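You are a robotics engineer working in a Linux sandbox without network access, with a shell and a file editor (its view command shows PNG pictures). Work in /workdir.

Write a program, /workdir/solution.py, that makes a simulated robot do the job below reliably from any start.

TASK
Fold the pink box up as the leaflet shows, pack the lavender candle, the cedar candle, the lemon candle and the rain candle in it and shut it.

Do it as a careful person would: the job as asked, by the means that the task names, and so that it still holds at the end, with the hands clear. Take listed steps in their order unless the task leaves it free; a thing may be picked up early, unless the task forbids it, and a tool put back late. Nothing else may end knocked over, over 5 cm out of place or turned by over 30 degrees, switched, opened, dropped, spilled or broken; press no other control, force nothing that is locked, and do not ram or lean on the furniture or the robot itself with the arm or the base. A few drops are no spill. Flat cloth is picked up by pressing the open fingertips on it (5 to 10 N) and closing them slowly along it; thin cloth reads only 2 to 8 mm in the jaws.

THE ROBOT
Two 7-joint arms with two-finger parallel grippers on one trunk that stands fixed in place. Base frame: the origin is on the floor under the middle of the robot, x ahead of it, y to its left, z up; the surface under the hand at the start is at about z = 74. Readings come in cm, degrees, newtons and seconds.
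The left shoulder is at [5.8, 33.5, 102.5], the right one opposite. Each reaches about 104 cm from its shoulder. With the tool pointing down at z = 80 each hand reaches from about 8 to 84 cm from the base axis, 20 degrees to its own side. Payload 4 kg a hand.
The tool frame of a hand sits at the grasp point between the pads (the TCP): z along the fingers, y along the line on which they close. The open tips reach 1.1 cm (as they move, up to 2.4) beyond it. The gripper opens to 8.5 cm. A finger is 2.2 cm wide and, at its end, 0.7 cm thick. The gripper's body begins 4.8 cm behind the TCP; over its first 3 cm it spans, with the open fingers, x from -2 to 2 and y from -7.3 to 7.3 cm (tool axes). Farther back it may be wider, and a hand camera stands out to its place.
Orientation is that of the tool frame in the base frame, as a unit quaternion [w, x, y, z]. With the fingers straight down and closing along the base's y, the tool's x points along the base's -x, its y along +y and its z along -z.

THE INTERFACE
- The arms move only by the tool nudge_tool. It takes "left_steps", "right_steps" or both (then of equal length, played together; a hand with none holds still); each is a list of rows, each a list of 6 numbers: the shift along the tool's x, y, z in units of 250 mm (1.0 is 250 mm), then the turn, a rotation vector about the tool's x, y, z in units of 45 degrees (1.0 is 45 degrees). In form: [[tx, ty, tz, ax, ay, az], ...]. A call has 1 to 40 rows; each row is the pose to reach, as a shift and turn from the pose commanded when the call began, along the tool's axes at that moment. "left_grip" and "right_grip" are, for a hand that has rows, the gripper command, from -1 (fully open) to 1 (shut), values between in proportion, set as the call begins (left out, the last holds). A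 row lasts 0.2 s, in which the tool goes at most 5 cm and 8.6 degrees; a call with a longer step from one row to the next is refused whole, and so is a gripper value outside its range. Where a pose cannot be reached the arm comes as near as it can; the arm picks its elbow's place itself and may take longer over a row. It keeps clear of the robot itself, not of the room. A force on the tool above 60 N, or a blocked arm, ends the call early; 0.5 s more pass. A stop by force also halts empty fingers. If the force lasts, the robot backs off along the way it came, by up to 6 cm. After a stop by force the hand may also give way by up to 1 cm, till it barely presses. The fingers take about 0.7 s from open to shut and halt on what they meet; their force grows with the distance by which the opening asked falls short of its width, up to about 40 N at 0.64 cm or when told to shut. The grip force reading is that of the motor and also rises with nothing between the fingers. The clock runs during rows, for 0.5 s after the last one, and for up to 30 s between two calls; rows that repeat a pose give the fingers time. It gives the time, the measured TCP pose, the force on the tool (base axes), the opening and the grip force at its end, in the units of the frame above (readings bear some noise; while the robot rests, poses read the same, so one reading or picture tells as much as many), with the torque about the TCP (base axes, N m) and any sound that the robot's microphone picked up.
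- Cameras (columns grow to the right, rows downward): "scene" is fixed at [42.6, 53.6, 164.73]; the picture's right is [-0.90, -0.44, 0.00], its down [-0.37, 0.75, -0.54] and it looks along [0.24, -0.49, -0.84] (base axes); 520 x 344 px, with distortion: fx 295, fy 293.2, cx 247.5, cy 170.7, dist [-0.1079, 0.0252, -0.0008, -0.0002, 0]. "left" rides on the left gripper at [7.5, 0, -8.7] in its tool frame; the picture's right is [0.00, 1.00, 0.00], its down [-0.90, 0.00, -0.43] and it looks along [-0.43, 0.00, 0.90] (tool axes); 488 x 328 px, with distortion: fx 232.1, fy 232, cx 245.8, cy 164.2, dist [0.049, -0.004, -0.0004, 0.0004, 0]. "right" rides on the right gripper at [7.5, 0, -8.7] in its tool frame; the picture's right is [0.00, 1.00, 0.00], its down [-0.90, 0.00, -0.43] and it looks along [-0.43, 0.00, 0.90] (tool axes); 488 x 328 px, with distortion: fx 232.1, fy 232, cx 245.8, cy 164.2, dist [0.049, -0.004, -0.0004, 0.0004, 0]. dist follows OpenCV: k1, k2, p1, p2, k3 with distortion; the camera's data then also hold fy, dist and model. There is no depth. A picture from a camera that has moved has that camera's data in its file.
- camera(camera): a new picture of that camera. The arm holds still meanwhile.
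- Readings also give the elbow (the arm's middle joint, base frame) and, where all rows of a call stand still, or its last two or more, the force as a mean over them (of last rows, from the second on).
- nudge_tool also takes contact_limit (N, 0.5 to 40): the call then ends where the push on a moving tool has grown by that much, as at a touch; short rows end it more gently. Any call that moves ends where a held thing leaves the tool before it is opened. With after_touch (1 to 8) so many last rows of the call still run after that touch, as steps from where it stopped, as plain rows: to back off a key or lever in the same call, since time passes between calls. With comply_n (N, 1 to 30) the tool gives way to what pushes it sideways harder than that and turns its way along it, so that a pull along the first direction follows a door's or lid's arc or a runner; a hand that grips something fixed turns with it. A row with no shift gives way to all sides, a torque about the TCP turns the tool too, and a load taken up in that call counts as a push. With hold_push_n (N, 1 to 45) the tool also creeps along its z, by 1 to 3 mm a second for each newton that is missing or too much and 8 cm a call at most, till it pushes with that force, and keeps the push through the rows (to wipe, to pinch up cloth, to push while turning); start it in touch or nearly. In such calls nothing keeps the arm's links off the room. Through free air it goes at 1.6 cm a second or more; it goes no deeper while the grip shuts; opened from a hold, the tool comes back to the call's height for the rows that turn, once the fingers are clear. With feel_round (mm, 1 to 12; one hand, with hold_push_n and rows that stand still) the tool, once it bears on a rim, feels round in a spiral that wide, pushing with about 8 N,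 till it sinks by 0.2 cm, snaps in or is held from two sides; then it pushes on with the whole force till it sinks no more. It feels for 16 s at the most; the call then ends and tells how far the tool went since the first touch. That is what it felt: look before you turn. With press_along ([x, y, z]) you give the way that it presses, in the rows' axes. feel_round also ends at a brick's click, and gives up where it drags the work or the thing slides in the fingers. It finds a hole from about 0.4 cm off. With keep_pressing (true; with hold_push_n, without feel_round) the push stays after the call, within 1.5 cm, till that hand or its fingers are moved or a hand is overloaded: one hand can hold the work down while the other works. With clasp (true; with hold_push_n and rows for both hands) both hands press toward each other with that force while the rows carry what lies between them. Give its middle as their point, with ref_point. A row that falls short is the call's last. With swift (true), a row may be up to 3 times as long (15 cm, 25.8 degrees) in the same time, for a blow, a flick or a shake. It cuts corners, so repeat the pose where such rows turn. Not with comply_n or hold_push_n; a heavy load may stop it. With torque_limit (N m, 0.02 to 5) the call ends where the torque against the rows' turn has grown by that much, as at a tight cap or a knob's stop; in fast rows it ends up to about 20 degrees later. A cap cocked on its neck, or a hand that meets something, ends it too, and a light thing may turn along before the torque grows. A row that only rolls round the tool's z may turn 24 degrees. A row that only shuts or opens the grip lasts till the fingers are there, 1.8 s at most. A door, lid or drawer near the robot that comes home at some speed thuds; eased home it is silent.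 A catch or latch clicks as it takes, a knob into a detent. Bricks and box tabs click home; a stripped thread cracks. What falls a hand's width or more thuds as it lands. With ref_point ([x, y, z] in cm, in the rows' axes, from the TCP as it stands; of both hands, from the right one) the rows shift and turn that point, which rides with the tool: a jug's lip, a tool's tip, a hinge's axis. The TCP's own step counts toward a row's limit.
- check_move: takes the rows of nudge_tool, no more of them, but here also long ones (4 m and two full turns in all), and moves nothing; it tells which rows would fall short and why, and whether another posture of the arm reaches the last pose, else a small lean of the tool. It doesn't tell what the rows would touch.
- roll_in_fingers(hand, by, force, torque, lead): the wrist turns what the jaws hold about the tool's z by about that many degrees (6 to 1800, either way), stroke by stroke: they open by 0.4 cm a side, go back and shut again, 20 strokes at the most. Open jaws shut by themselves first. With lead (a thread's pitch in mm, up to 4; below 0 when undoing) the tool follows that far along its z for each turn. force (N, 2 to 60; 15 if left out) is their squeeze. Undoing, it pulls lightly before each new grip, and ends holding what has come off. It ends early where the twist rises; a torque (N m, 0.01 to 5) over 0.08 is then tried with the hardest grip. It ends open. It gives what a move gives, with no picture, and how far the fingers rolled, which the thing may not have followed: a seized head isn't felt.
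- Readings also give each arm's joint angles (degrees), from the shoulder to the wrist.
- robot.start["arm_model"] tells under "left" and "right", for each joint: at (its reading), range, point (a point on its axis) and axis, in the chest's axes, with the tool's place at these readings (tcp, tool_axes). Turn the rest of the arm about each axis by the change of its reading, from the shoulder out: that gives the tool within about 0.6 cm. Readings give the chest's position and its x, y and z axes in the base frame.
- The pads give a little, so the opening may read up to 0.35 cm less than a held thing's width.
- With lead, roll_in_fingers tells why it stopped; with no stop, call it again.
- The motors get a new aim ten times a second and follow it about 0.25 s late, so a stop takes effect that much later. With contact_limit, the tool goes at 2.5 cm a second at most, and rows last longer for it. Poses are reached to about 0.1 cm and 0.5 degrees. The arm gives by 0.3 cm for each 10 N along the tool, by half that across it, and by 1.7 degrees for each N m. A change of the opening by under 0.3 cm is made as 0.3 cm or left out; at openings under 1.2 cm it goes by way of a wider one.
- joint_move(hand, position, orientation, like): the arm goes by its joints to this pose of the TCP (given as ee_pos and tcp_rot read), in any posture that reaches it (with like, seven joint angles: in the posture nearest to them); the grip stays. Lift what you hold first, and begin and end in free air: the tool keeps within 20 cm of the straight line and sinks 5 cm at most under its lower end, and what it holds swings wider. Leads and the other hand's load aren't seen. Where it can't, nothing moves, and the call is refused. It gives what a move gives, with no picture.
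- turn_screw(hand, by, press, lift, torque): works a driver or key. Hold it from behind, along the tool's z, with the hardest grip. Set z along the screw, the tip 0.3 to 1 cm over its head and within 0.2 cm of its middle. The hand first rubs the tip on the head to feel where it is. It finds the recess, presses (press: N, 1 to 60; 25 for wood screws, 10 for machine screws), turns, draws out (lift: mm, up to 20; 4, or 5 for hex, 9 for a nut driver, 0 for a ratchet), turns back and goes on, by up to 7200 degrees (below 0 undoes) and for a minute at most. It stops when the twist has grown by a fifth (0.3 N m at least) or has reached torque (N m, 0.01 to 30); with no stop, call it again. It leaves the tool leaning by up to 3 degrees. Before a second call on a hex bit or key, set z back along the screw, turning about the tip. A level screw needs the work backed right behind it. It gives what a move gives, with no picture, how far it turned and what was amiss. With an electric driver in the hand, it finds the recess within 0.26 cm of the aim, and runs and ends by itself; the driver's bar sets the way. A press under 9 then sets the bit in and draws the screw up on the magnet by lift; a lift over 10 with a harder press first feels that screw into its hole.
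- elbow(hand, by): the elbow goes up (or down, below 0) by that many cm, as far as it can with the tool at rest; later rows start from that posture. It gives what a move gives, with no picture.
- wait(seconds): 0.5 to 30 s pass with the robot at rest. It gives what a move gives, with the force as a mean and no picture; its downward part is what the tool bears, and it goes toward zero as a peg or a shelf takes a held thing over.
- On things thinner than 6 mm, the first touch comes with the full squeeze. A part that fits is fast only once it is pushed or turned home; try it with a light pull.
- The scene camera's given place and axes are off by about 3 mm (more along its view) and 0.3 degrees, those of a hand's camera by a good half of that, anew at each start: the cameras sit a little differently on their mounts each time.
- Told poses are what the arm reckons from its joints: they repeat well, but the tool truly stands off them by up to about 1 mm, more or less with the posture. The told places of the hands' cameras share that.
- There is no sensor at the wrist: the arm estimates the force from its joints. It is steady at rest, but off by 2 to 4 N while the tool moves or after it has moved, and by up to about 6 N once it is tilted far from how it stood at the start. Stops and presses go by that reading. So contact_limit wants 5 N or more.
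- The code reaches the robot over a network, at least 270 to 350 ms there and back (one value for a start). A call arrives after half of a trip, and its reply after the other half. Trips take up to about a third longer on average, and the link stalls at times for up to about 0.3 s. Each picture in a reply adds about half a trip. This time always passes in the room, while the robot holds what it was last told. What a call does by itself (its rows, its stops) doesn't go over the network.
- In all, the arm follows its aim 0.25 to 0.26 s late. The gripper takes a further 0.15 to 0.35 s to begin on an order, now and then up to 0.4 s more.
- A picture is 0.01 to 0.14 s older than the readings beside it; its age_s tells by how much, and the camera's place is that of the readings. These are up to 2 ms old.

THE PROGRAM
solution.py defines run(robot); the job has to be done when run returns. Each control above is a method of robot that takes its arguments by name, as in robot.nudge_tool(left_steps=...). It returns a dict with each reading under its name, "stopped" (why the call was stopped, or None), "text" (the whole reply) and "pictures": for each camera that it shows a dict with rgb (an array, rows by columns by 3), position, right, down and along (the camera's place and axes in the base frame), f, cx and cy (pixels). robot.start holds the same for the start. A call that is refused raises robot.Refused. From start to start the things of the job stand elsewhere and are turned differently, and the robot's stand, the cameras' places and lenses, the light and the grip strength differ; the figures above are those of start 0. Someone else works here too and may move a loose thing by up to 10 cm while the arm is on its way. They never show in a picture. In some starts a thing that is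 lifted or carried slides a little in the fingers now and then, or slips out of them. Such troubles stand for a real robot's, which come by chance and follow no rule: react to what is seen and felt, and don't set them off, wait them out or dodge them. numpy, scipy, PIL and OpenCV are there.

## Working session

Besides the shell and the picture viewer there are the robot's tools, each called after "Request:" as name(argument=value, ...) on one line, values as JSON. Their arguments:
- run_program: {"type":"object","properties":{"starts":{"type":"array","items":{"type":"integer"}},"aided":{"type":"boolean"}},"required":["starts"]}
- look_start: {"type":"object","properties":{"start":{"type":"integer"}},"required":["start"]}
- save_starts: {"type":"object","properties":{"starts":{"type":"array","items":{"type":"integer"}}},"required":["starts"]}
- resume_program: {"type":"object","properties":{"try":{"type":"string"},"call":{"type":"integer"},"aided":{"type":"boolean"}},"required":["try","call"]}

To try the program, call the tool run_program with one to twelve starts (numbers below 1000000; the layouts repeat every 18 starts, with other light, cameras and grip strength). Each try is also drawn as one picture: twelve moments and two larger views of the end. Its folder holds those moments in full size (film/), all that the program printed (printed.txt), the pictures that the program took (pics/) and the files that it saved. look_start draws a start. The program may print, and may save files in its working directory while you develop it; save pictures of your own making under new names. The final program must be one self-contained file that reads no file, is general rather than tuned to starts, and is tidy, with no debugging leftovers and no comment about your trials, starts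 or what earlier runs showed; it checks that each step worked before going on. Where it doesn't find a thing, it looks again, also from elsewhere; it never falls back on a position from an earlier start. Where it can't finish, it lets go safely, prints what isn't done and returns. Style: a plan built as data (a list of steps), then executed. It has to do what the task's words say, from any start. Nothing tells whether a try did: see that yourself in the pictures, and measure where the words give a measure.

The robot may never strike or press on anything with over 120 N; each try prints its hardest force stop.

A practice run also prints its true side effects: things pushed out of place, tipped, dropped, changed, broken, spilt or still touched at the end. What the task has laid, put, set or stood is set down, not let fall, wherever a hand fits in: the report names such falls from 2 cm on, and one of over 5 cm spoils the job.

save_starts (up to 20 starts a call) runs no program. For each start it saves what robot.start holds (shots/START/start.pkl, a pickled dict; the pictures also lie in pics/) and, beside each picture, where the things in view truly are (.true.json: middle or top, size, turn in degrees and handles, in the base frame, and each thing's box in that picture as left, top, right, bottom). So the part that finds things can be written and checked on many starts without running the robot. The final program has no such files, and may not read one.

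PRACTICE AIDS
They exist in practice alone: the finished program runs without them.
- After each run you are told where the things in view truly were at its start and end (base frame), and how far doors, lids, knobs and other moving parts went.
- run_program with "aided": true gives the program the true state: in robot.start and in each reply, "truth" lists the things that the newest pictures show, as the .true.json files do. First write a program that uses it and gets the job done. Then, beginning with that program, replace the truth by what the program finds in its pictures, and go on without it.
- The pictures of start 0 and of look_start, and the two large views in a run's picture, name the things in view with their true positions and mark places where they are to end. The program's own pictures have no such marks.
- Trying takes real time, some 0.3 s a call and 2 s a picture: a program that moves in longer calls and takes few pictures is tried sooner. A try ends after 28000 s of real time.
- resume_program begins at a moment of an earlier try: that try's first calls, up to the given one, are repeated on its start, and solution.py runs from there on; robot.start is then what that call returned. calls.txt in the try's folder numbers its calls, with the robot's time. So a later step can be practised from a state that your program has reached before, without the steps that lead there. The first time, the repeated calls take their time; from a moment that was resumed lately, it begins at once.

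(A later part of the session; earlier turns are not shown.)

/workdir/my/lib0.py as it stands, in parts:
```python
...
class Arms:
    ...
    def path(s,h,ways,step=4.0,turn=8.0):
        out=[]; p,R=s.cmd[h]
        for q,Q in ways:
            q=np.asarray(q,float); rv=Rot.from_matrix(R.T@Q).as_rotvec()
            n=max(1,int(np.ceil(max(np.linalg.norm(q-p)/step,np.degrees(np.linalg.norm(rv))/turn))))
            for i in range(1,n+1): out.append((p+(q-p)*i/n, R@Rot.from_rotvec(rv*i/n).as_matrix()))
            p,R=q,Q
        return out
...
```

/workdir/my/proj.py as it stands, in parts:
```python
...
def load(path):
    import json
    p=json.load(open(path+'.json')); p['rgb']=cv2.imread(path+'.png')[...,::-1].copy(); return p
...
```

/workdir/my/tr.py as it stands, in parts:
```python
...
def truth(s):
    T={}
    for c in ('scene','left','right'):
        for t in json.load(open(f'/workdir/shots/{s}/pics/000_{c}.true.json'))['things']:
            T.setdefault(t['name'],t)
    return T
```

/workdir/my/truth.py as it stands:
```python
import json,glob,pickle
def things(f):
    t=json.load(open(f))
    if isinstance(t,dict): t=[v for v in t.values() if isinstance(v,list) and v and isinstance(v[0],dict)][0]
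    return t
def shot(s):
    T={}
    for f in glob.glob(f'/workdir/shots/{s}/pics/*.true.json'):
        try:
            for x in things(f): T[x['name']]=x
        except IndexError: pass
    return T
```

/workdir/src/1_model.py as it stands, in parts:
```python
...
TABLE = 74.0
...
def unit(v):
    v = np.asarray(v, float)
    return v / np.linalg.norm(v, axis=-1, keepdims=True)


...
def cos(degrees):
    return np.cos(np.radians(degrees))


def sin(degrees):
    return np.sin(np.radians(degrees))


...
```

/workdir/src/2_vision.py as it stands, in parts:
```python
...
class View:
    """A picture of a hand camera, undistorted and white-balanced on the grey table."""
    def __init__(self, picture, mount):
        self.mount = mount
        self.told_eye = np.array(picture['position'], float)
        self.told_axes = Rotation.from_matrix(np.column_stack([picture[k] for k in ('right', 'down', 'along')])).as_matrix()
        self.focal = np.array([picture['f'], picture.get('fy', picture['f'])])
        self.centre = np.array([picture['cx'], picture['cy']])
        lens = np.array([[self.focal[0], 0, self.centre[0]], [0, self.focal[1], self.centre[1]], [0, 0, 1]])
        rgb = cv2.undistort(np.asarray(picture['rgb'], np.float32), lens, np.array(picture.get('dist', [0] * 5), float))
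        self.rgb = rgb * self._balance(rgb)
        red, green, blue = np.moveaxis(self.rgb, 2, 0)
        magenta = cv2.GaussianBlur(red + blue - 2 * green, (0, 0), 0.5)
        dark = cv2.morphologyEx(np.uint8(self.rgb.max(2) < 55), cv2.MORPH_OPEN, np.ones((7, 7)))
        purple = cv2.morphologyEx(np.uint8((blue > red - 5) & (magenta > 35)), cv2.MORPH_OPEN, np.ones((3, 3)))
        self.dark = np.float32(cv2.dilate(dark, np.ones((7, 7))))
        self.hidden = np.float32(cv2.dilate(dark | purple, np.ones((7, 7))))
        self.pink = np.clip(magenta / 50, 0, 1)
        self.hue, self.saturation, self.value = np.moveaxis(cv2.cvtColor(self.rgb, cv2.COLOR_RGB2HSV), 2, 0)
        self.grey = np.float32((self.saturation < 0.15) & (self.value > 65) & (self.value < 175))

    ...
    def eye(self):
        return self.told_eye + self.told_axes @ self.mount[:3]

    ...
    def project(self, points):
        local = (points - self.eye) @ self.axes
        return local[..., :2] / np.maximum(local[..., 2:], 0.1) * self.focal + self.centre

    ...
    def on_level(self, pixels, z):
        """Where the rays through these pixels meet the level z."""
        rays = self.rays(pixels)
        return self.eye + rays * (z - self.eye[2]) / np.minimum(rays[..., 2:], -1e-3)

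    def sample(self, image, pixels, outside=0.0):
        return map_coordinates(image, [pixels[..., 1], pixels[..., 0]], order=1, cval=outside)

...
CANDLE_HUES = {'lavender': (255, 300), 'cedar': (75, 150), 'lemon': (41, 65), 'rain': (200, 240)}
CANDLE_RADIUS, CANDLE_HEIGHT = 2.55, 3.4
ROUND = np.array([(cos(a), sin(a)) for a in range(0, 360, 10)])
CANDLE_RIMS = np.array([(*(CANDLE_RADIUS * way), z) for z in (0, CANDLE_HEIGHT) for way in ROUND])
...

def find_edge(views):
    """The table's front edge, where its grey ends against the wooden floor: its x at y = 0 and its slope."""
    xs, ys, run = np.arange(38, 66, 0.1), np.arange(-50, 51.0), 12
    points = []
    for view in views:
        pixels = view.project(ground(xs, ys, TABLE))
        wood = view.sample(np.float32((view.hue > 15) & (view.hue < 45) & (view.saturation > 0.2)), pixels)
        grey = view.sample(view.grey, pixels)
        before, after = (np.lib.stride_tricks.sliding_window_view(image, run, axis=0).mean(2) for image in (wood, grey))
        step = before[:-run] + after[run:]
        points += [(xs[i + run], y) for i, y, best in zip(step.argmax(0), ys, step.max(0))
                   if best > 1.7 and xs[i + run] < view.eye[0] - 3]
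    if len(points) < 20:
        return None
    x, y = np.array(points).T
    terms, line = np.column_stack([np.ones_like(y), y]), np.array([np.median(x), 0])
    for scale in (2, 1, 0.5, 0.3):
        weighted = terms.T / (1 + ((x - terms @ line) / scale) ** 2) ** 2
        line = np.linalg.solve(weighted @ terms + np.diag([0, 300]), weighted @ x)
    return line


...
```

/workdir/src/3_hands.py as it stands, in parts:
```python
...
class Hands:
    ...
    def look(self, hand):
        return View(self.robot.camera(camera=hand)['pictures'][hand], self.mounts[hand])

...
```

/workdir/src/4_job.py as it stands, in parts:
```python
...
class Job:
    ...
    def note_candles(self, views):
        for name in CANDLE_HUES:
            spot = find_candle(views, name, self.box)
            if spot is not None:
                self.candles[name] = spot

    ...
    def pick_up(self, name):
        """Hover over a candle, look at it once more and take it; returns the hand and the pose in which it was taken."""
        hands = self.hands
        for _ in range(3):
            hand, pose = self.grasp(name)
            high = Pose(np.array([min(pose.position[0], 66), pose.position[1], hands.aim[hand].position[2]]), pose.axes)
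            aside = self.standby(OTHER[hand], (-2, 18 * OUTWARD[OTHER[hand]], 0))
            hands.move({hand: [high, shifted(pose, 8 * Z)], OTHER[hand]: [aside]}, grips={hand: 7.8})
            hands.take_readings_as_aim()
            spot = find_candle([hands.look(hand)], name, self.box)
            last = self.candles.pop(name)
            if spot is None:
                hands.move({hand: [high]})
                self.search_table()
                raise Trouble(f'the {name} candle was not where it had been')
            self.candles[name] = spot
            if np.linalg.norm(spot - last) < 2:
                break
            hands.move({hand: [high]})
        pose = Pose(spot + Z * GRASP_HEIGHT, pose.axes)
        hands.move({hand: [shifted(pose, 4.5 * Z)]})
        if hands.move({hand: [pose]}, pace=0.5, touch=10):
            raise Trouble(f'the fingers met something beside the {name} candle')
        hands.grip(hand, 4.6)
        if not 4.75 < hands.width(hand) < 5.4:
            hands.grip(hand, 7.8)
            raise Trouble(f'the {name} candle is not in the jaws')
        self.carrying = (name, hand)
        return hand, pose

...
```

Request:
run_program(starts=[3,12], aided=true)

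```text
start 3: the program ran to its end; ended at 108 s after 53 calls; force stops 0; side effects: none; picture: runs/032_start3/film.png
truly, at the start (base frame, cm): pink box middle [66.5, 3.5, 74.1], turned 168.0 degrees; lavender candle middle [69.1, 36.0, 75.7], turned 100.0 degrees; pink box inside top [66.5, 3.3, 74.3], turned 168.0 degrees; cedar candle middle [85.8, 29.5, 75.7], turned -109.0 degrees; lemon candle middle [74.7, -33.9, 75.7], turned -125.0 degrees; rain candle middle [82.9, -31.3, 75.7], turned -11.0 degrees; pink box right front ear middle [58.4, 16.7, 74.1], turned to -0.0 degrees (shut 90.0, open 0.0); pink box right side middle [56.0, 5.7, 74.1], turned to -0.0 degrees (shut 90.0, open 0.0); pink box wall top middle [69.5, 17.3, 74.1], turned to -0.0 degrees (shut 90.0, open 0.0); pink box inner wall middle [70.1, 20.0, 74.1], turned to -0.0 degrees (shut 90.0, open 0.0); pink box front wall middle [68.9, 14.4, 74.1], turned to -0.0 degrees (shut 90.0, open 0.0); pink box right back ear middle [53.7, -5.2, 74.1], turned to 0.0 degrees (shut 90.0, open 0.0); pink box left front ear middle [79.3, 12.2, 74.1], turned to -0.0 degrees (shut 90.0, open 0.0)
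truly, at the end (base frame, cm): pink box middle [57.8, 3.7, 74.2], turned -179.0 degrees; lavender candle middle [69.1, 36.0, 75.7], turned 100.0 degrees; pink box inside top [57.8, 3.6, 74.3], turned -179.0 degrees; cedar candle middle [85.8, 29.5, 75.7], turned -109.0 degrees; lemon candle middle [68.8, -39.1, 75.7], turned -122.0 degrees; rain candle middle [82.9, -31.3, 75.7], turned -11.0 degrees; pink box left front ear middle [68.1, 15.2, 75.1], turned to 1.2 degrees (shut 90.0, open 0.0); pink box lid middle [58.2, -18.2, 74.1], turned to 0.0 degrees (shut 90.0, open 0.0); pink box front wall middle [57.6, 15.0, 74.2], turned to 0.4 degrees (shut 90.0, open 0.0); pink box left lid wing middle [67.9, -18.4, 74.2], turned to 1.4 degrees (shut 90.0, open 0.0); pink box wall top middle [57.6, 17.9, 74.2], turned to -0.0 degrees (shut 90.0, open 0.0); pink box left side middle [68.4, 3.9, 75.0], turned to 20.4 degrees (shut 90.0, open 0.0); pink box left back ear middle [68.5, -7.3, 75.0], turned to 0.0 degrees (shut 90.0, open 0.0); pink box back wall middle [58.0, -7.5, 74.2], turned to -0.1 degrees (shut 90.0, open 0.0); pink box inner wall middle [57.5, 20.7, 74.2], turned to -0.0 degrees (shut 90.0, open 0.0); pink box lid flap middle [58.3, -28.4, 74.2], turned to 0.0 degrees (shut 90.0, open 0.0)
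truly, parts that move: pink box right front ear turns from 90 (shut) to 0 (open) degrees: -0 at the start, -0.2 to -0 on the way, -0.2 at the end; pink box right side turns from 90 (shut) to 0 (open) degrees: -0 at the start, -0 to 5.2 on the way, 0.8 at the end; pink box wall top turns from 90 (shut) to 0 (open) degrees: -0 at the start, -0 to -0 on the way, -0 at the end; pink box inner wall turns from 90 (shut) to 0 (open) degrees: -0 at the start, -0 to -0 on the way, -0 at the end; pink box front wall turns from 90 (shut) to 0 (open) degrees: -0 at the start, -0 to 1.5 on the way, 0.4 at the end; pink box right back ear turns from 90 (shut) to 0 (open) degrees: 0 at the start, -0.2 to 0 on the way, -0.2 at the end; pink box left front ear turns from 90 (shut) to 0 (open) degrees: -0 at the start, -0 to 2.9 on the way, 1.2 at the end; pink box lid flap turns from 90 (shut) to 0 (open) degrees: 0 at the start, 0 to 0 on the way, 0 at the end
== 0 find the blank, the candles and the edge of the table
  #4 t7 look x1 r0.76 cpu0.4 E31 F3/3 (66.7 3.3 -12.2) err(0.22 -0.19 -0.2)  lav~0.7
  #10 t16 look x1 r0.83 cpu0.4 E34 F3/2 (66.5 3.4 -12.2) in 15.6/6.3 err(-0.01 -0.08 -0.1)  
edge [ 5.34302198e+01 -1.34166341e-03] mounts {'left': [0.27, 0.25, 0.42, 0.01, -0.11, 0.15], 'right': [-0.19, 0.13, 0.07, -0.07, 0.12, 0.01]} {'lavender': [69.2, 36.1], 'lemon': [74.8, -33.8], 'cedar': [86.1, 29.6], 'rain': [82.9, -31.3]}
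== 10 move the candles out of the way
move the candles out of the way: the lemon candle is not in the jaws
  #21 t38 look x1 r0.83 cpu0.4 E35 F3/3 (66.5 3.4 -12.2) in 15.6/6.3 err(0.01 -0.08 -0.1)  
== 21 drag the blank to the edge
  #28 t53 look x1 r0.82 cpu0.4 E26 F9/9 (58.5 4.0 -3.3) in 5.8/3.2 err(0.01 -0.09 0.1)  
== 28 drag the blank to the edge
  #35 t64 look x1 r0.82 cpu0.4 E26 F10/10 (57.9 4.0 -1.5) in 4.8/3.7 err(0.00 -0.09 0.1)  
== 35 drag the blank to the edge
  #42 t74 look x1 r0.82 cpu0.4 E26 F10/12 (57.7 4.0 -1.2) in 4.6/3.6 err(-0.04 -0.07 0.2)  
== 42 kink the far side
  #53 t107 look x1 r0.80 cpu0.7 E28 F14/7 (57.8 3.7 1.0) in 4.2/4.9 err(-0.02 -0.08 0.2) FS=20/20 
until reached 53

start 12: the program ran to its end; ended at 220 s after 166 calls; force stops 0; side effects: none; picture: runs/032_start12/film.png
truly, at the start (base frame, cm): pink box middle [62.1, 6.8, 74.1], turned -174.0 degrees; lavender candle middle [56.4, 50.4, 75.7], turned 175.0 degrees; pink box inside top [62.1, 6.6, 74.3], turned -174.0 degrees; cedar candle middle [50.9, 40.4, 75.7], turned -89.0 degrees; lemon candle middle [53.9, -26.7, 75.7], turned 18.0 degrees; rain candle middle [87.0, -22.9, 75.7], turned 93.0 degrees; pink box right front ear middle [50.2, 16.8, 74.1], turned to -0.0 degrees (shut 90.0, open 0.0); pink box right lid wing middle [54.9, -16.4, 74.1], turned to 0.0 degrees (shut 90.0, open 0.0); pink box right back ear middle [52.7, -5.5, 74.1], turned to 0.0 degrees (shut 90.0, open 0.0); pink box inner wall middle [60.2, 23.7, 74.1], turned to -0.0 degrees (shut 90.0, open 0.0); pink box wall top middle [60.6, 20.8, 74.1], turned to -0.0 degrees (shut 90.0, open 0.0); pink box front wall middle [60.9, 18.0, 74.1], turned to -0.0 degrees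 (shut 90.0, open 0.0); pink box lid middle [64.5, -15.0, 74.1], turned to 0.0 degrees (shut 90.0, open 0.0); pink box right side middle [51.4, 5.6, 74.1], turned to 0.0 degrees (shut 90.0, open 0.0); pink box back wall middle [63.3, -4.4, 74.1], turned to -0.0 degrees (shut 90.0, open 0.0); pink box lid flap middle [65.6, -25.2, 74.1], turned to 0.0 degrees (shut 90.0, open 0.0)
truly, at the end (base frame, cm): pink box middle [62.1, 6.8, 74.1], turned -174.0 degrees; pink box inside top [62.1, 6.6, 74.3], turned -174.0 degrees; cedar candle middle [50.9, 40.4, 75.7], turned -89.0 degrees; lemon candle middle [53.9, -26.7, 75.7], turned 18.0 degrees; rain candle middle [87.0, -22.9, 75.7], turned 93.0 degrees; pink box lid middle [64.5, -15.0, 74.1], turned to 0.0 degrees (shut 90.0, open 0.0); pink box front wall middle [60.9, 18.0, 74.1], turned to -0.0 degrees (shut 90.0, open 0.0); pink box wall top middle [60.6, 20.8, 74.1], turned to -0.0 degrees (shut 90.0, open 0.0); pink box left front ear middle [71.5, 19.2, 74.1], turned to -0.0 degrees (shut 90.0, open 0.0); pink box inner wall middle [60.2, 23.7, 74.1], turned to -0.0 degrees (shut 90.0, open 0.0); pink box right lid wing middle [54.9, -16.4, 74.1], turned to 0.0 degrees (shut 90.0, open 0.0); pink box back wall middle [63.3, -4.4, 74.1], turned to -0.0 degrees (shut 90.0, open 0.0); pink box left lid wing middle [74.2, -14.3, 74.1], turned to 0.0 degrees (shut 90.0, open 0.0); pink box lid flap middle [65.6, -25.2, 74.1], turned to 0.0 degrees (shut 90.0, open 0.0); pink box left side middle [72.8, 8.0, 74.1], turned to -0.0 degrees (shut 90.0, open 0.0); pink box right front ear middle [50.2, 16.8, 74.1], turned to -0.0 degrees (shut 90.0, open 0.0)
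truly, parts that move: pink box right front ear turns from 90 (shut) to 0 (open) degrees: -0 at the start, -0 to -0 on the way, -0 at the end; pink box right lid wing turns from 90 (shut) to 0 (open) degrees: 0 at the start, 0 to 0 on the way, 0 at the end; pink box right back ear turns from 90 (shut) to 0 (open) degrees: 0 at the start, 0 to 0 on the way, 0 at the end; pink box inner wall turns from 90 (shut) to 0 (open) degrees: -0 at the start, -0 to -0 on the way, -0 at the end; pink box wall top turns from 90 (shut) to 0 (open) degrees: -0 at the start, -0 to -0 on the way, -0 at the end; pink box front wall turns from 90 (shut) to 0 (open) degrees: -0 at the start, -0 to -0 on the way, -0 at the end; pink box lid turns from 90 (shut) to 0 (open) degrees: 0 at the start, 0 to 0 on the way, 0 at the end; pink box right side turns from 90 (shut) to 0 (open) degrees: 0 at the start, 0 to 0 on the way, 0 at the end
== 0 find the blank, the candles and the edge of the table
  #4 t6 look x1 r0.87 cpu0.4 E42 F2/1 (62.3 6.9 6.3) err(0.15 0.06 -0.1)  
  #14 t18 look x1 r0.88 cpu0.4 E48 F3/2 (62.1 6.8 6.3) in 12.3/17.1 err(0.01 0.03 -0.0)  
edge [ 4.85305168e+01 -5.21043259e-04] mounts {'left': [-0.06, 0.07, 0.23, -0.05, -0.09, 0.17], 'right': [-0.0, 0.0, -0.06, -0.19, 0.03, 0.07]} {'cedar': [51.1, 40.6], 'lavender': [56.5, 50.2], 'rain': [87.2, -22.8], 'lemon': [54.0, -26.6]}
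== 14 move the candles out of the way
move the candles out of the way: the lemon candle was not where it had been
  #30 t39 look x1 r0.88 cpu0.4 E48 F2/2 (62.1 6.8 6.3) in 12.3/17.1 err(0.03 0.04 -0.0)  
== 30 move the candles out of the way
move the candles out of the way: the lemon candle was not where it had been
  #46 t60 look x1 r0.88 cpu0.4 E48 F3/2 (62.1 6.8 6.3) in 12.3/17.1 err(0.00 0.04 -0.0)  
== 46 move the candles out of the way
move the candles out of the way: the lemon candle was not where it had been
  #62 t80 look x1 r0.88 cpu0.4 E49 F3/1 (62.1 6.8 6.3) in 12.3/17.1 err(0.01 0.04 -0.0)  lem~5.0
== 62 move the candles out of the way
move the candles out of the way: the lemon candle was not where it had been
  #81 t106 look x1 r0.88 cpu0.4 E49 F3/2 (62.1 6.8 6.3) in 12.3/17.1 err(-0.00 0.05 -0.0)  
== 81 move the candles out of the way
move the candles out of the way: the lemon candle was not where it had been
  #97 t128 look x1 r0.88 cpu0.4 E49 F3/2 (62.1 6.8 6.3) in 12.3/17.1 err(0.02 0.02 -0.0)  lem~5.0
== 97 move the candles out of the way
move the candles out of the way: the lemon candle was not where it had been
  #116 t152 look x1 r0.88 cpu0.4 E49 F2/2 (62.1 6.8 6.3) in 12.3/17.1 err(-0.00 0.05 -0.0)  
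== 116 move the candles out of the way
move the candles out of the way: the lemon candle was not where it had been
  #132 t173 look x1 r0.88 cpu0.4 E49 F3/2 (62.1 6.8 6.3) in 12.3/17.1 err(0.00 0.04 -0.0)  
== 132 move the candles out of the way
move the candles out of the way: the lemon candle was not where it had been
  #148 t196 look x1 r0.88 cpu0.4 E50 F3/3 (62.1 6.8 6.3) in 12.3/17.1 err(0.02 0.05 -0.0)  
== 148 move the candles out of the way
move the candles out of the way: the lemon candle was not where it had been
  #164 t215 look x1 r0.88 cpu0.4 E50 F2/2 (62.2 6.9 6.3) in 12.3/17.1 err(0.03 0.05 -0.0)  
Stopped at: move the candles out of the way. Not done: kink the far side
```

```bash
cd /workdir; ls runs/032_start12/pics | head -40 | tr '\n' ' '; ls runs/032_start3/pics | grep png | tr '\n' ' '; cat > my/mont.py <<'E'
import sys
from PIL import Image, ImageDraw
fs=[f for f in sys.argv[1:] if not f.startswith('s=')]; sc=float(([f[2:] for f in sys.argv if f.startswith('s=')] or [1])[0])
w,h=int(490*sc),int(330*sc); n=max(1,1500//w)
W=Image.new('RGB',(w*min(n,len(fs)),h*((len(fs)+n-1)//n)))
for i,f in enumerate(fs):
    im=Image.open(f); im=im.resize((w,h),Image.LANCZOS); ImageDraw.Draw(im).text((3,3),f[-28:],fill=(255,255,0)); W.paste(im,(i%n*w,i//n*h))
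W.save('/workdir/my/z.png')
E
python3 my/mont.py runs/032_start3/pics/01[0-9]_*.png runs/032_start3/pics/02[01]_*.png runs/032_start12/pics/01[4-9]_*.png runs/032_start12/pics/02[0-2]_*.png
```

```text
000_left.json 000_left.png 000_right.json 000_right.png 000_scene.json 000_scene.png 004_left.json 004_left.png 005_right.json 005_right.png 007_left.json 007_left.png 008_right.json 008_right.png 012_left.json 012_left.png 013_right.json 013_right.png 016_left.json 016_left.png 017_right.json 017_right.png 021_right.json 021_right.png 024_left.json 024_left.png 025_right.json 025_right.png 029_left.json 029_left.png 030_right.json 030_right.png 035_left.json 035_left.png 037_right.json 037_right.png 041_right.json 041_right.png 045_left.json 045_left.png 000_left.png 000_right.png 000_scene.png 004_left.png 005_right.png 007_left.png 008_right.png 011_left.png 012_right.png 015_right.png 025_left.png 026_right.png 035_left.png 036_right.png 044_left.png 045_right.png 053_left.png 054_right.png 069_left.png 070_right.png Traceback (most recent call last):
  File "/workdir/my/mont.py", line 7, in <module>
    im=Image.open(f); im=im.resize((w,h),Image.LANCZOS); ImageDraw.Draw(im).text((3,3),f[-28:],fill=(255,255,0)); W.paste(im,(i%n*w,i//n*h))
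    fp = builtins.open(filename, "rb")
FileNotFoundError: [Errno 2] No such file or directory: 'runs/032_start3/pics/02[01]_*.png'
```

View /workdir/my/z.png

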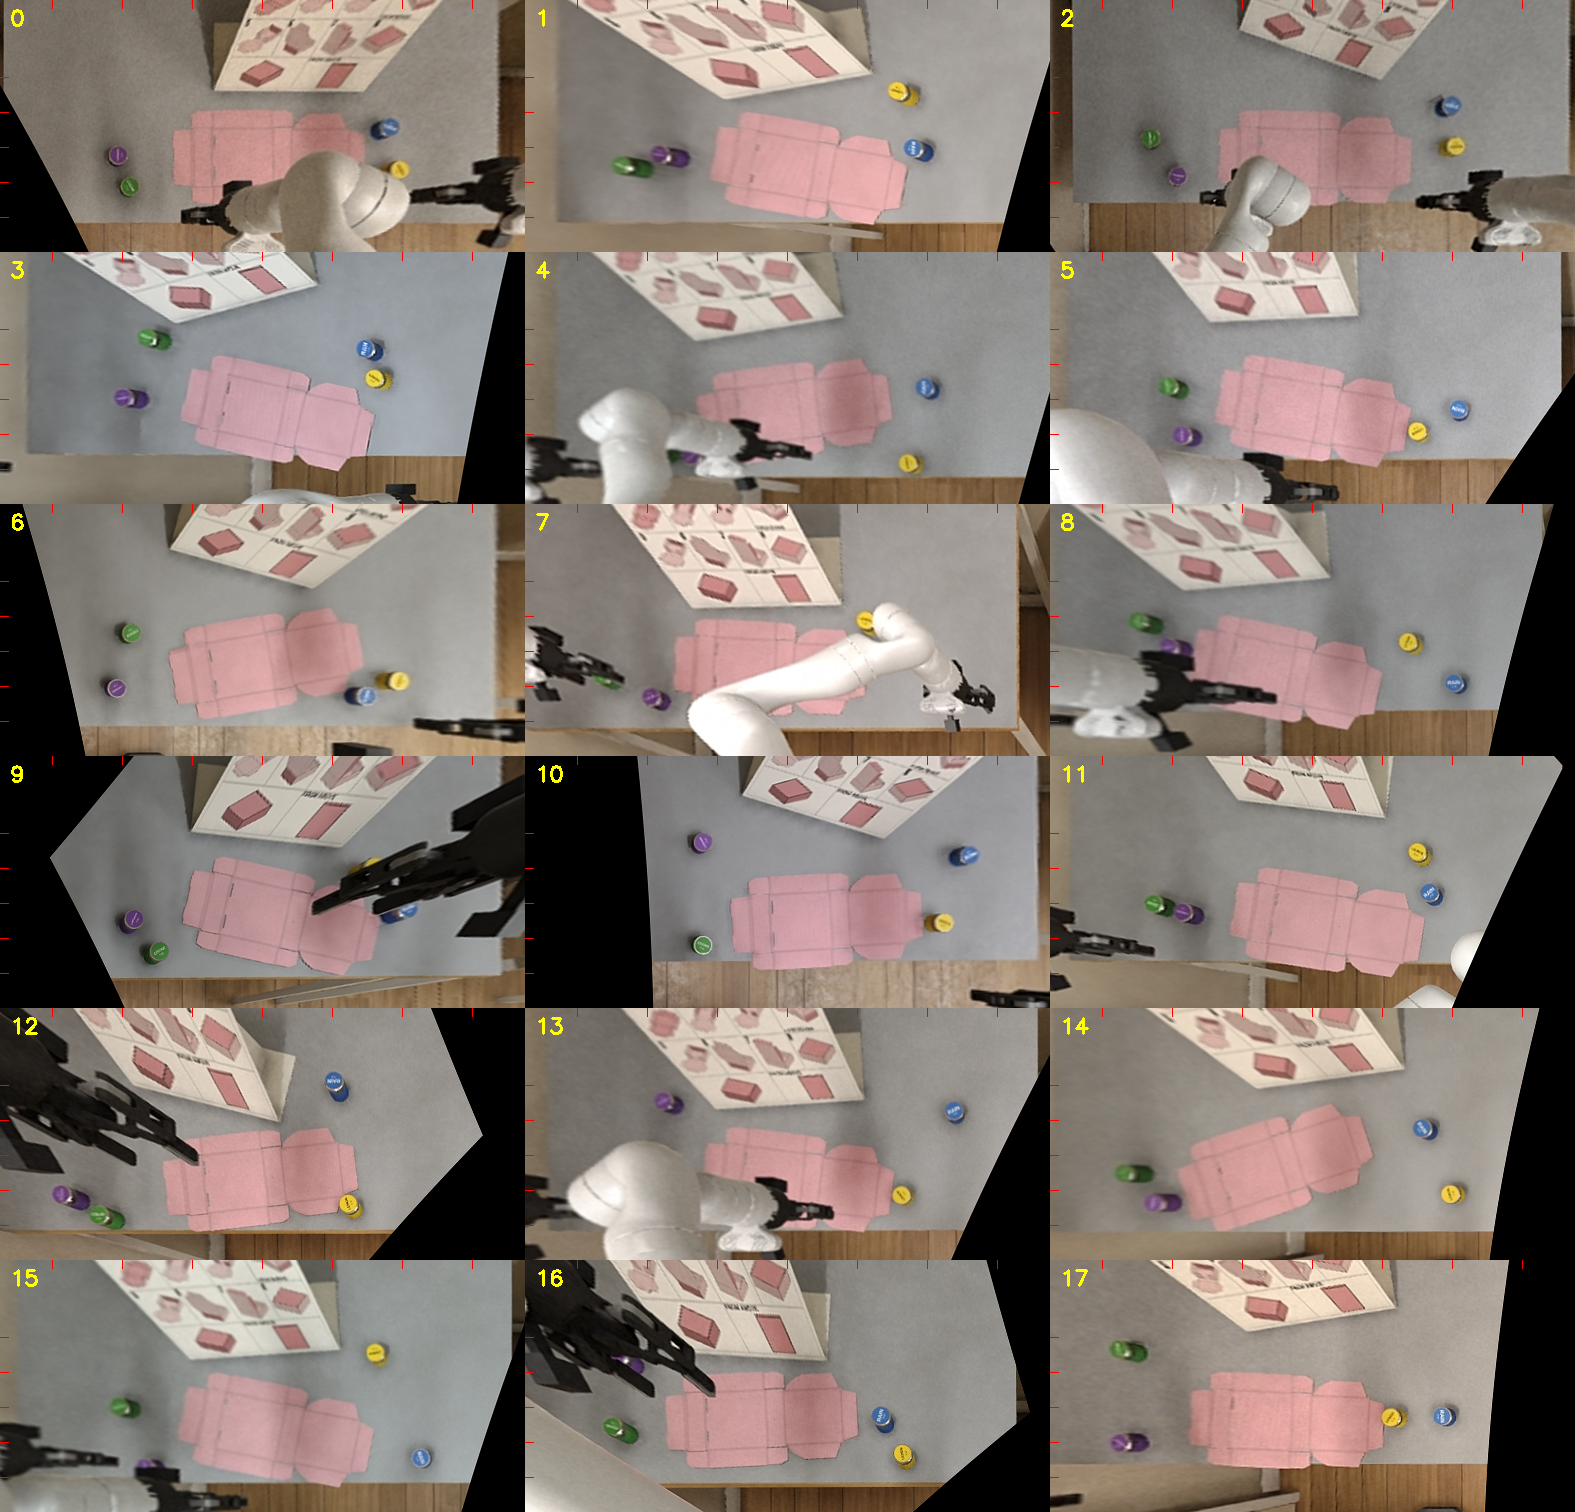

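```bash
cd /workdir; python3 my/mont.py runs/032_start3/pics/0{04_left,05_right,15_right,26_right,69_left,70_right}.png runs/032_start12/pics/0{07_left,08_right,21_right,25_right,30_right,37_right}.png
```

```text
(no output)
```

View /workdir/my/z.png

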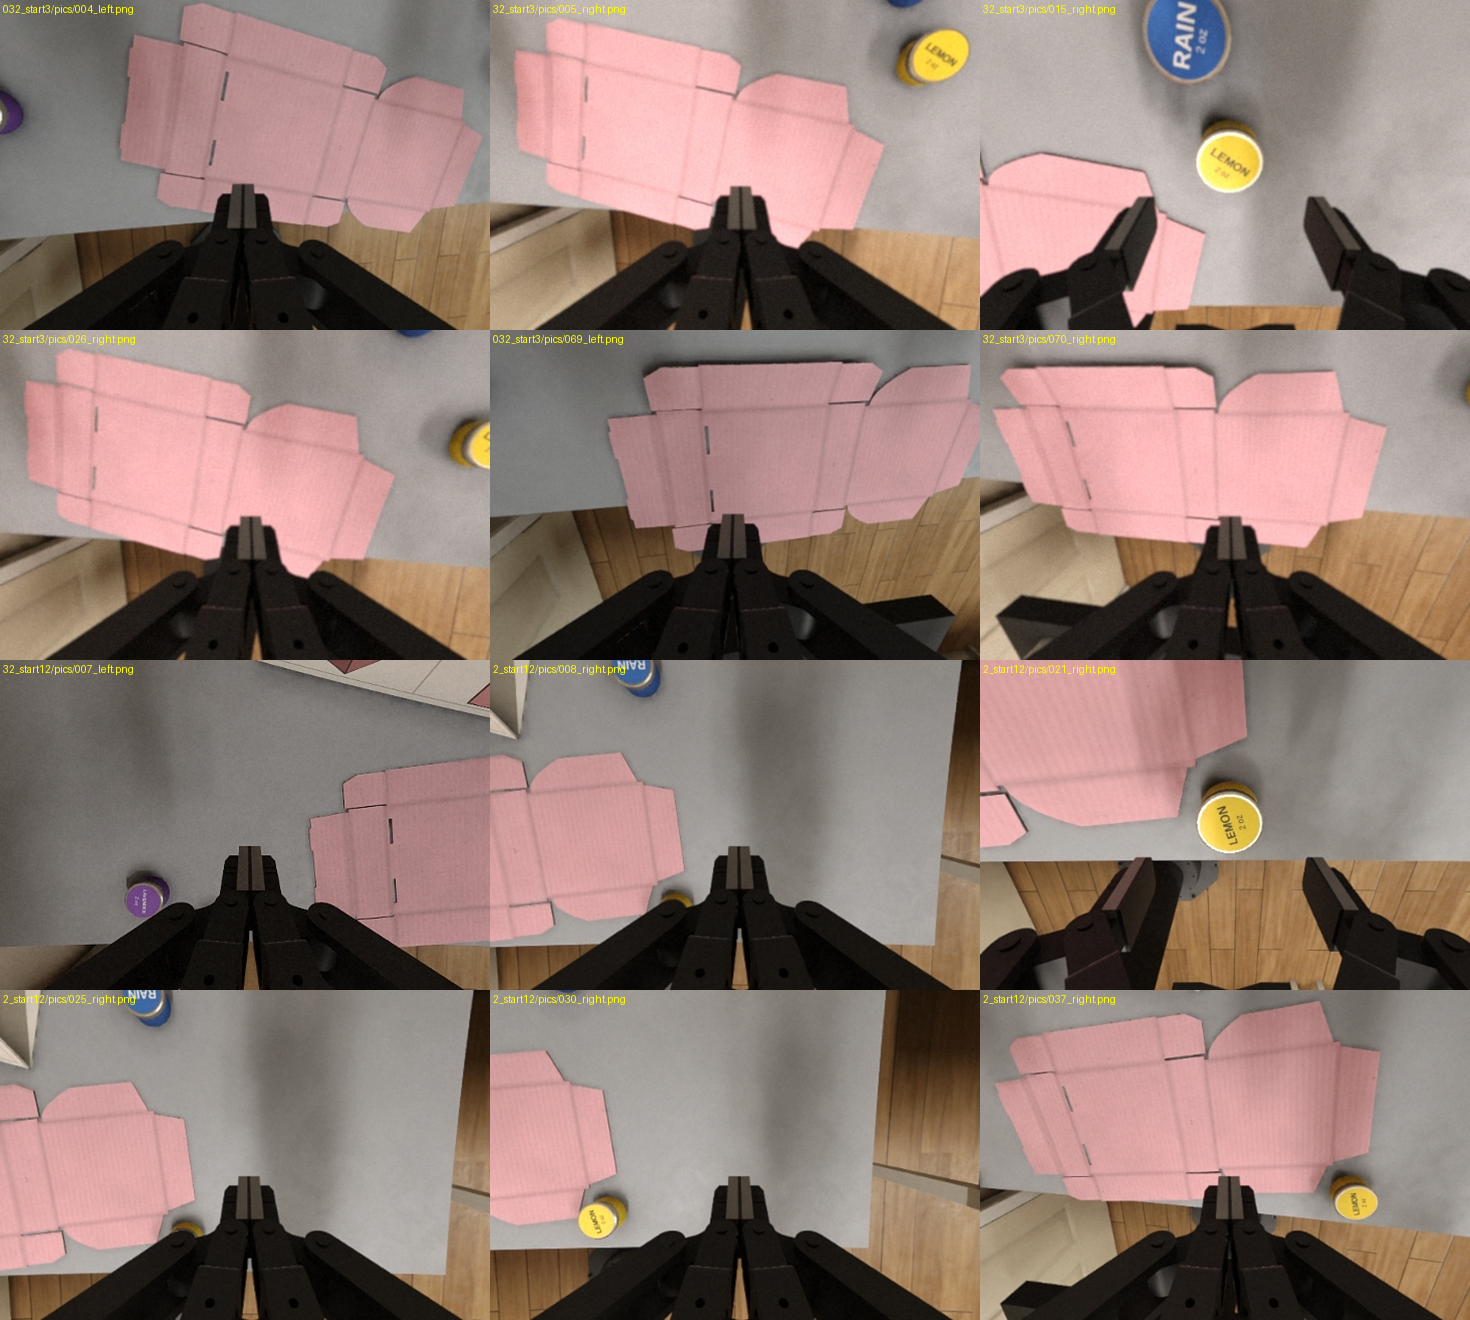

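```bash
cd /workdir; cat > my/v5.py <<'E'
import sys; sys.path.insert(0,'my')
from proj import load
exec(open('src/1_model.py').read()+open('src/2_vision.py').read())
ims=[]
for f,n,c in (('032_start12/pics/021_right','lemon',(53.9,-26.7)),('032_start3/pics/015_right','lemon',(74.7,-33.9)),('032_start3/pics/015_right','rain',(82.9,-31.3)),('032_start12/pics/007_left','lavender',(56.4,50.4)),('032_start12/pics/037_right','lemon',(53.9,-26.7)),('032_start3/pics/007_left','cedar',(85.8,29.5)),('032_start3/pics/007_left','lavender',(69.1,36)),('032_start3/pics/008_right','rain',(82.9,-31.3))):
    v=View(load('runs/'+f),np.zeros(6)); p=v.project(np.r_[c,74]+CANDLE_RIMS); m=p.mean(0).astype(int); h=int(np.ptp(p,axis=0).max()*0.65)
    low,high=CANDLE_HUES[n]; mask=(v.hue>low)&(v.hue<high)&(v.saturation>0.25)&(v.value>35)
    k=360/(2*h); M=np.array([[k,0,(h-m[0])*k],[0,k,(h-m[1])*k]])
    a=cv2.warpAffine(np.uint8(np.clip(v.rgb,0,255)),M,(360,360),flags=cv2.INTER_CUBIC); b=cv2.warpAffine(np.uint8(np.dstack([mask*200,v.dark*90,mask*0])),M,(360,360),flags=cv2.INTER_NEAREST)
    for q in p@M[:,:2].T+M[:,2]:
        for im in (a,b): cv2.circle(im,tuple(q.astype(int)),1,(0,255,255),-1)
    ims.append(np.vstack([a,b]))
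cv2.imwrite('my/z.png',np.vstack([np.hstack(ims[:4]),np.hstack(ims[4:])])[...,::-1])
E
python3 my/v5.py
```

```text
(no output)
```

View /workdir/my/z.png

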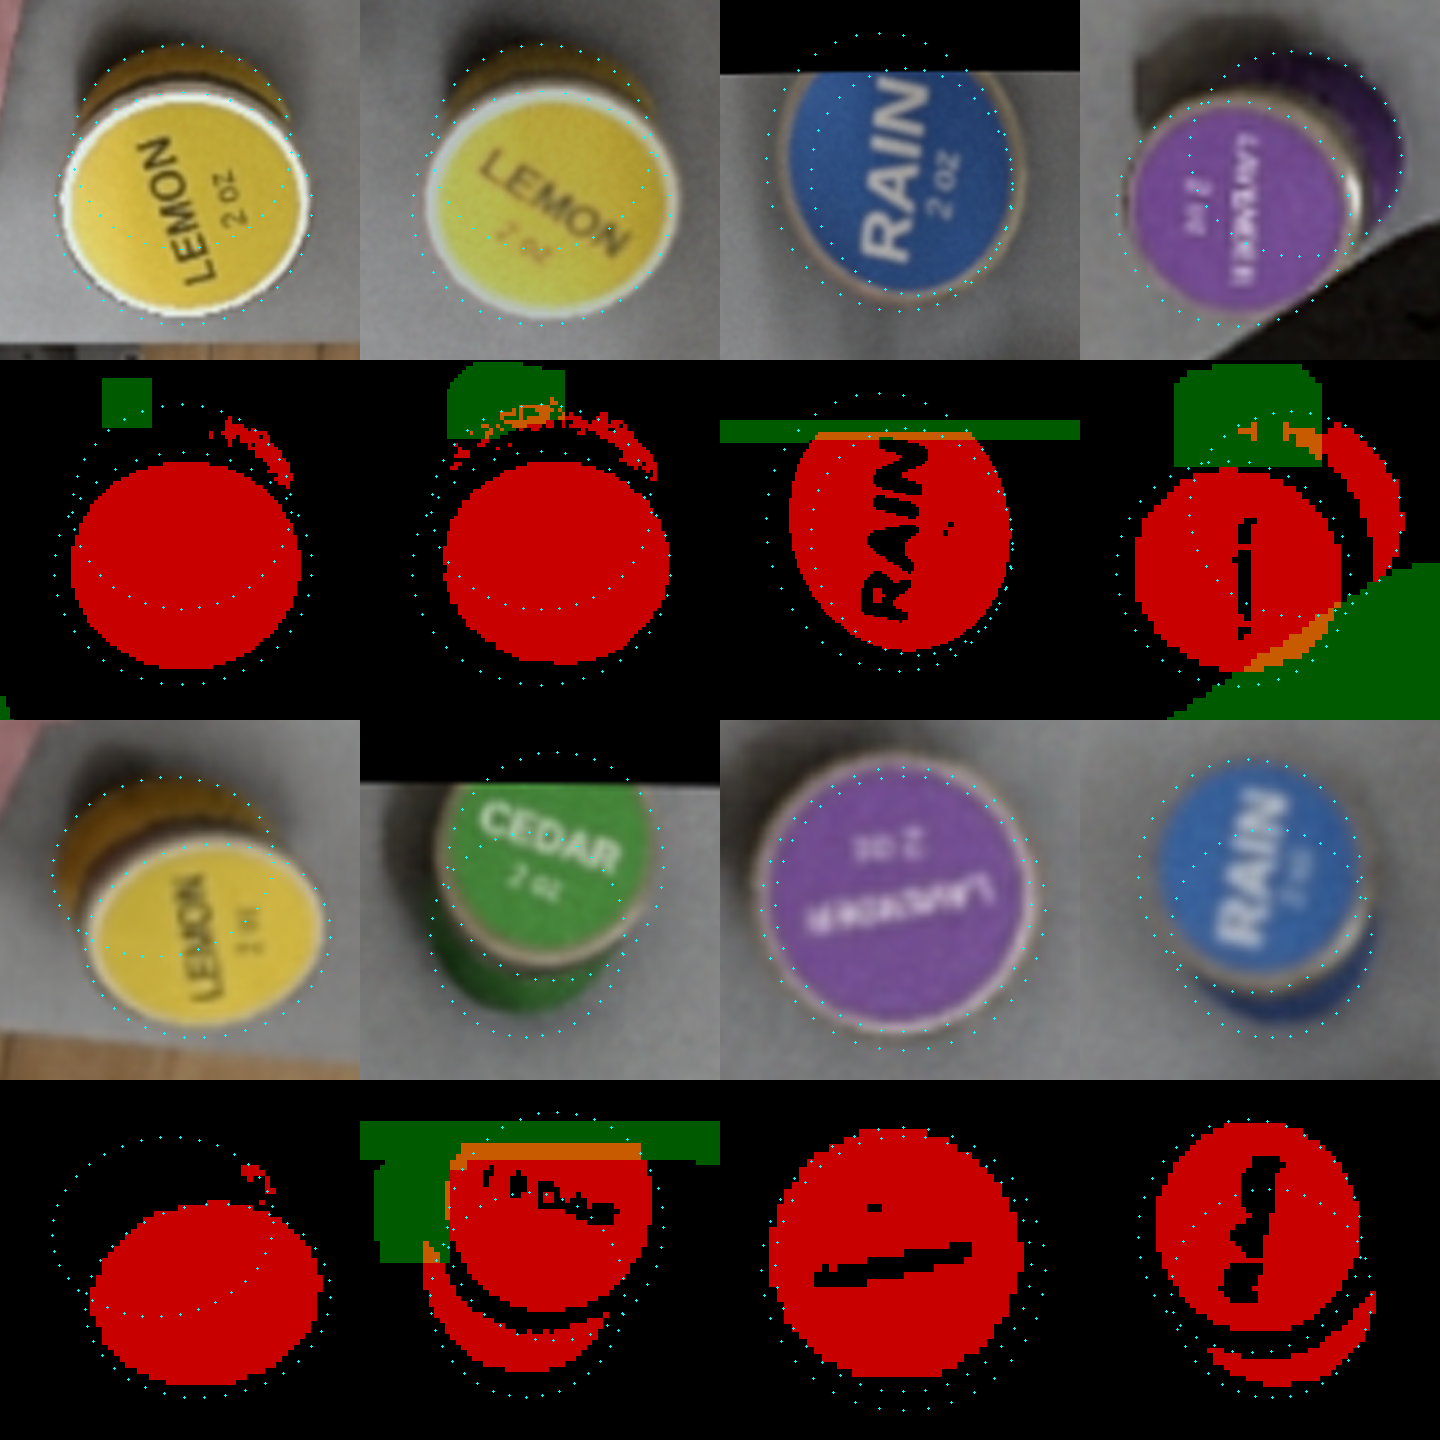

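```bash
cd /workdir; python3 - <<'E'
s=open('src/2_vision.py').read()
a=s.index("CANDLE_RADIUS, CANDLE_HEIGHT"); b=s.index("def find_edge")
s=s[:a]+'''LABEL_RADIUS, CANDLE_HEIGHT = 2.25, 3.4
ROUND = np.array([(cos(a), sin(a)) for a in range(0, 360, 10)])


def fit_label(outline):
    """The middle of a candle's round label from points on its outline; None if they do not lie on such a circle."""
    middle = outline.mean(0)
    for scale in (2, 1, 0.5, 0.3, 0.2, 0.2):
        ways, error = unit(outline - middle), np.linalg.norm(outline - middle, axis=1) - LABEL_RADIUS
        weighted = ways.T / (1 + (error / scale) ** 2)
        middle = middle + np.linalg.solve(weighted @ ways + 0.01 * np.eye(2), weighted @ error)
    on_circle = abs(error) < 0.25
    covered = np.unique((ways[on_circle] @ ROUND.T).argmax(1))
    return middle if on_circle.mean() > 0.6 and len(covered) >= 20 else None


def find_candle(views, name):
    """The foot of a candle, from the nearest camera that sees its label; None if none does."""
    low, high = CANDLE_HUES[name]
    sightings = []
    for view in views:
        mask = np.uint8((view.hue > low) & (view.hue < high) & (view.saturation > 0.25) & (view.value > 60))
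        for contour in cv2.findContours(mask, cv2.RETR_EXTERNAL, cv2.CHAIN_APPROX_NONE)[0]:
            pixels = contour[:, 0].astype(float)
            pixels = pixels[view.sample(view.dark, pixels) < 0.01]
            if len(pixels) > 30 and cv2.contourArea(contour) > 100:
                middle = fit_label(view.on_level(pixels, TABLE + CANDLE_HEIGHT)[:, :2])
                if middle is not None:
                    sightings.append(np.r_[middle, TABLE, np.linalg.norm(middle - view.eye[:2])])
    return min(sightings, key=lambda sighting: sighting[3])[:3] if sightings else None


'''+s[b:]
s=s.replace("self.dark = np.float32(cv2.dilate(dark, np.ones((7, 7))))","self.dark = np.float32(cv2.dilate(dark, np.ones((3, 3)), borderType=cv2.BORDER_CONSTANT, borderValue=1))")
open('src/2_vision.py','w').write(s)
s=open('src/4_job.py').read()
s=s.replace("find_candle(views, name, self.box)","find_candle(views, name)").replace("find_candle([hands.look(hand)], name, self.box)","find_candle([hands.look(hand)], name)")
open('src/4_job.py','w').write(s)
E
cat > my/v6.py <<'E'
import sys,glob; sys.path.insert(0,'my')
from proj import load
import truth
exec(open('src/1_model.py').read()+open('src/2_vision.py').read())
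L=[(s,f'shots/{s}/pics/000_{c}') for s in range(18) for c in ('left','right')]+[(s,f[:-4]) for s in (3,12) for f in sorted(glob.glob(f'runs/032_start{s}/pics/*t.png'))[:16]]
for s,f in L:
    T=truth.shot(s); v=View(load(f),np.zeros(6)); o=''
    for n in CANDLE_HUES:
        p=find_candle([v],n); t=T.get(n+' candle')
        vis=t and v.sample(v.dark,v.project(np.r_[t['centre'][:2],77.4]+np.c_[ROUND*2.2,np.zeros(36)]),1.0).mean()<0.3
        if p is not None: o+=f" {n[:3]} {np.linalg.norm(p[:2]-t['centre'][:2]):.2f}" if t else f' {n} ?'
        elif vis: o+=f' {n[:3]} MISS'
    print(f[-22:],o,end=' | ')
E
python3 my/v6.py
```

```text
shots/0/pics/000_left  ced 0.33 | shots/0/pics/000_right  lem MISS rai 0.38 | shots/1/pics/000_left  lav 0.05 ced 0.14 | shots/1/pics/000_right  lem MISS rai 3.79 | shots/2/pics/000_left  lav 0.08 | shots/2/pics/000_right  lem MISS | shots/3/pics/000_left  lav 0.26 ced 0.13 | shots/3/pics/000_right  | shots/4/pics/000_left  lav 0.07 ced 0.14 | shots/4/pics/000_right  lem MISS | shots/5/pics/000_left  lav 0.09 ced 0.09 | shots/5/pics/000_right  lem MISS | shots/6/pics/000_left  lav 0.04 ced 0.18 | shots/6/pics/000_right  lem MISS rai 0.14 | shots/7/pics/000_left  lav 0.12 ced 2.77 | shots/7/pics/000_right  | shots/8/pics/000_left  lav 0.10 | shots/8/pics/000_right  rai 0.36 | shots/9/pics/000_left  lav 0.40 ced 0.41 lem 0.40 | shots/9/pics/000_right  lem 0.22 | shots/10/pics/000_left  lav 0.33 ced 0.18 | hots/10/pics/000_right  lav 5.86 lem MISS | shots/11/pics/000_left  ced MISS | hots/11/pics/000_right  | shots/12/pics/000_left  lav 0.34 ced 0.30 | hots/12/pics/000_right  lem MISS rai 0.30 | shots/13/pics/000_left  lav 0.46 ced 0.39 | hots/13/pics/000_right  lem MISS | shots/14/pics/000_left  lav 0.16 | hots/14/pics/000_right  lem MISS |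 shots/15/pics/000_left  lav 0.22 | hots/15/pics/000_right  lem MISS rai 0.41 | shots/16/pics/000_left  lav 0.49 ced 0.39 | hots/16/pics/000_right  lem MISS rai 0.28 | shots/17/pics/000_left  lav 2.61 | hots/17/pics/000_right  lem MISS | 2_start3/pics/000_left  lav 0.26 ced 0.13 | _start3/pics/000_right  | 2_start3/pics/004_left  | _start3/pics/005_right  lem 0.23 | 2_start3/pics/007_left  lav 0.32 ced 0.44 | _start3/pics/008_right  lem MISS rai 0.28 | 2_start3/pics/011_left  | _start3/pics/012_right  lem MISS | _start3/pics/015_right  lem 0.34 rai 0.28 | 2_start3/pics/025_left  | _start3/pics/026_right  lem MISS | 2_start3/pics/035_left  | _start3/pics/036_right  | 2_start3/pics/044_left  | _start3/pics/045_right  | 2_start3/pics/053_left  | _start12/pics/000_left  lav 0.34 ced 0.30 | start12/pics/000_right  lem MISS rai 0.30 | _start12/pics/004_left  ced 0.03 lem 0.50 | start12/pics/005_right  lem 0.26 | _start12/pics/007_left  lav 0.12 | start12/pics/008_right  rai 0.05 | _start12/pics/012_left  lav 0.21 | start12/pics/013_right  lem 0.12 | _start12/pics/016_left  ced 0.04 lem 0.55 | start12/pics/017_right  lem 0.18 | start12/pics/021_right  lem 0.12 | _start12/pics/024_left  lav 0.12 | start12/pics/025_right  | _start12/pics/029_left  lav 0.21 | start12/pics/030_right  lem 0.11 | _start12/pics/035_left  ced 0.03 lem 0.54 | 
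```

```bash
cd /workdir; cat > my/v7.py <<'E'
import sys; sys.path.insert(0,'my')
from proj import load
import truth
exec(open('src/1_model.py').read()+open('src/2_vision.py').read())
ims=[]
for s,f,n in ((0,'shots/0/pics/000_right','lemon'),(1,'shots/1/pics/000_right','lemon'),(1,'shots/1/pics/000_right','rain'),(7,'shots/7/pics/000_left','cedar'),(10,'shots/10/pics/000_right','lavender'),(17,'shots/17/pics/000_left','lavender'),(3,'runs/032_start3/pics/008_right','lemon'),(3,'runs/032_start3/pics/012_right','lemon'),(11,'shots/11/pics/000_left','cedar'),(14,'shots/14/pics/000_right','lemon'),(5,'shots/5/pics/000_right','lemon'),(12,'runs/032_start12/pics/016_left','lemon')):
    c=truth.shot(s)[n+' candle']['centre'][:2]
    v=View(load(f),np.zeros(6)); p=v.project(np.r_[c,77.4]+np.c_[ROUND*2.25,np.zeros(36)]); m=p.mean(0).astype(int); h=int(np.ptp(p,axis=0).max()*1.0)
    low,high=CANDLE_HUES[n]; mask=(v.hue>low)&(v.hue<high)&(v.saturation>0.25)&(v.value>60)
    k=250/(2*h); M=np.array([[k,0,(h-m[0])*k],[0,k,(h-m[1])*k]])
    a=cv2.warpAffine(np.uint8(np.clip(v.rgb,0,255)),M,(250,250),flags=cv2.INTER_CUBIC); b=cv2.warpAffine(np.uint8(np.dstack([mask*200,v.dark*90,mask*0])),M,(250,250),flags=cv2.INTER_NEAREST)
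    for q in p@M[:,:2].T+M[:,2]:
        for im in (a,b): cv2.circle(im,tuple(q.astype(int)),1,(0,255,255),-1)
    ims.append(np.vstack([a,b])); print(f,n,[x[m[1]-3:m[1]+3,m[0]-8:m[0]+8].mean().round(2) for x in (v.hue,v.saturation,v.value)])
cv2.imwrite('my/z.png',np.vstack([np.hstack(ims[:6]),np.hstack(ims[6:])])[...,::-1])
E
python3 my/v7.py
```

```text
shots/0/pics/000_right lemon [np.float32(49.95), np.float32(0.76), np.float32(170.43)]
shots/1/pics/000_right lemon [np.float32(49.69), np.float32(0.71), np.float32(179.24)]
shots/1/pics/000_right rain [np.float32(214.62), np.float32(0.5), np.float32(151.5)]
shots/7/pics/000_left cedar [np.float32(107.02), np.float32(0.4), np.float32(152.58)]
shots/10/pics/000_right lavender [np.float32(46.58), np.float32(0.18), np.float32(23.59)]
shots/17/pics/000_left lavender [np.float32(273.86), np.float32(0.39), np.float32(157.58)]
runs/032_start3/pics/008_right lemon [np.float32(50.94), np.float32(0.72), np.float32(161.99)]
runs/032_start3/pics/012_right lemon [np.float32(50.03), np.float32(0.7), np.float32(163.26)]
shots/11/pics/000_left cedar [np.float32(68.65), np.float32(0.27), np.float32(68.7)]
shots/14/pics/000_right lemon [np.float32(49.67), np.float32(0.75), np.float32(175.45)]
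shots/5/pics/000_right lemon [np.float32(50.25), np.float32(0.76), np.float32(170.69)]
runs/032_start12/pics/016_left lemon [np.float32(47.6), np.float32(0.52), np.float32(176.03)]
```

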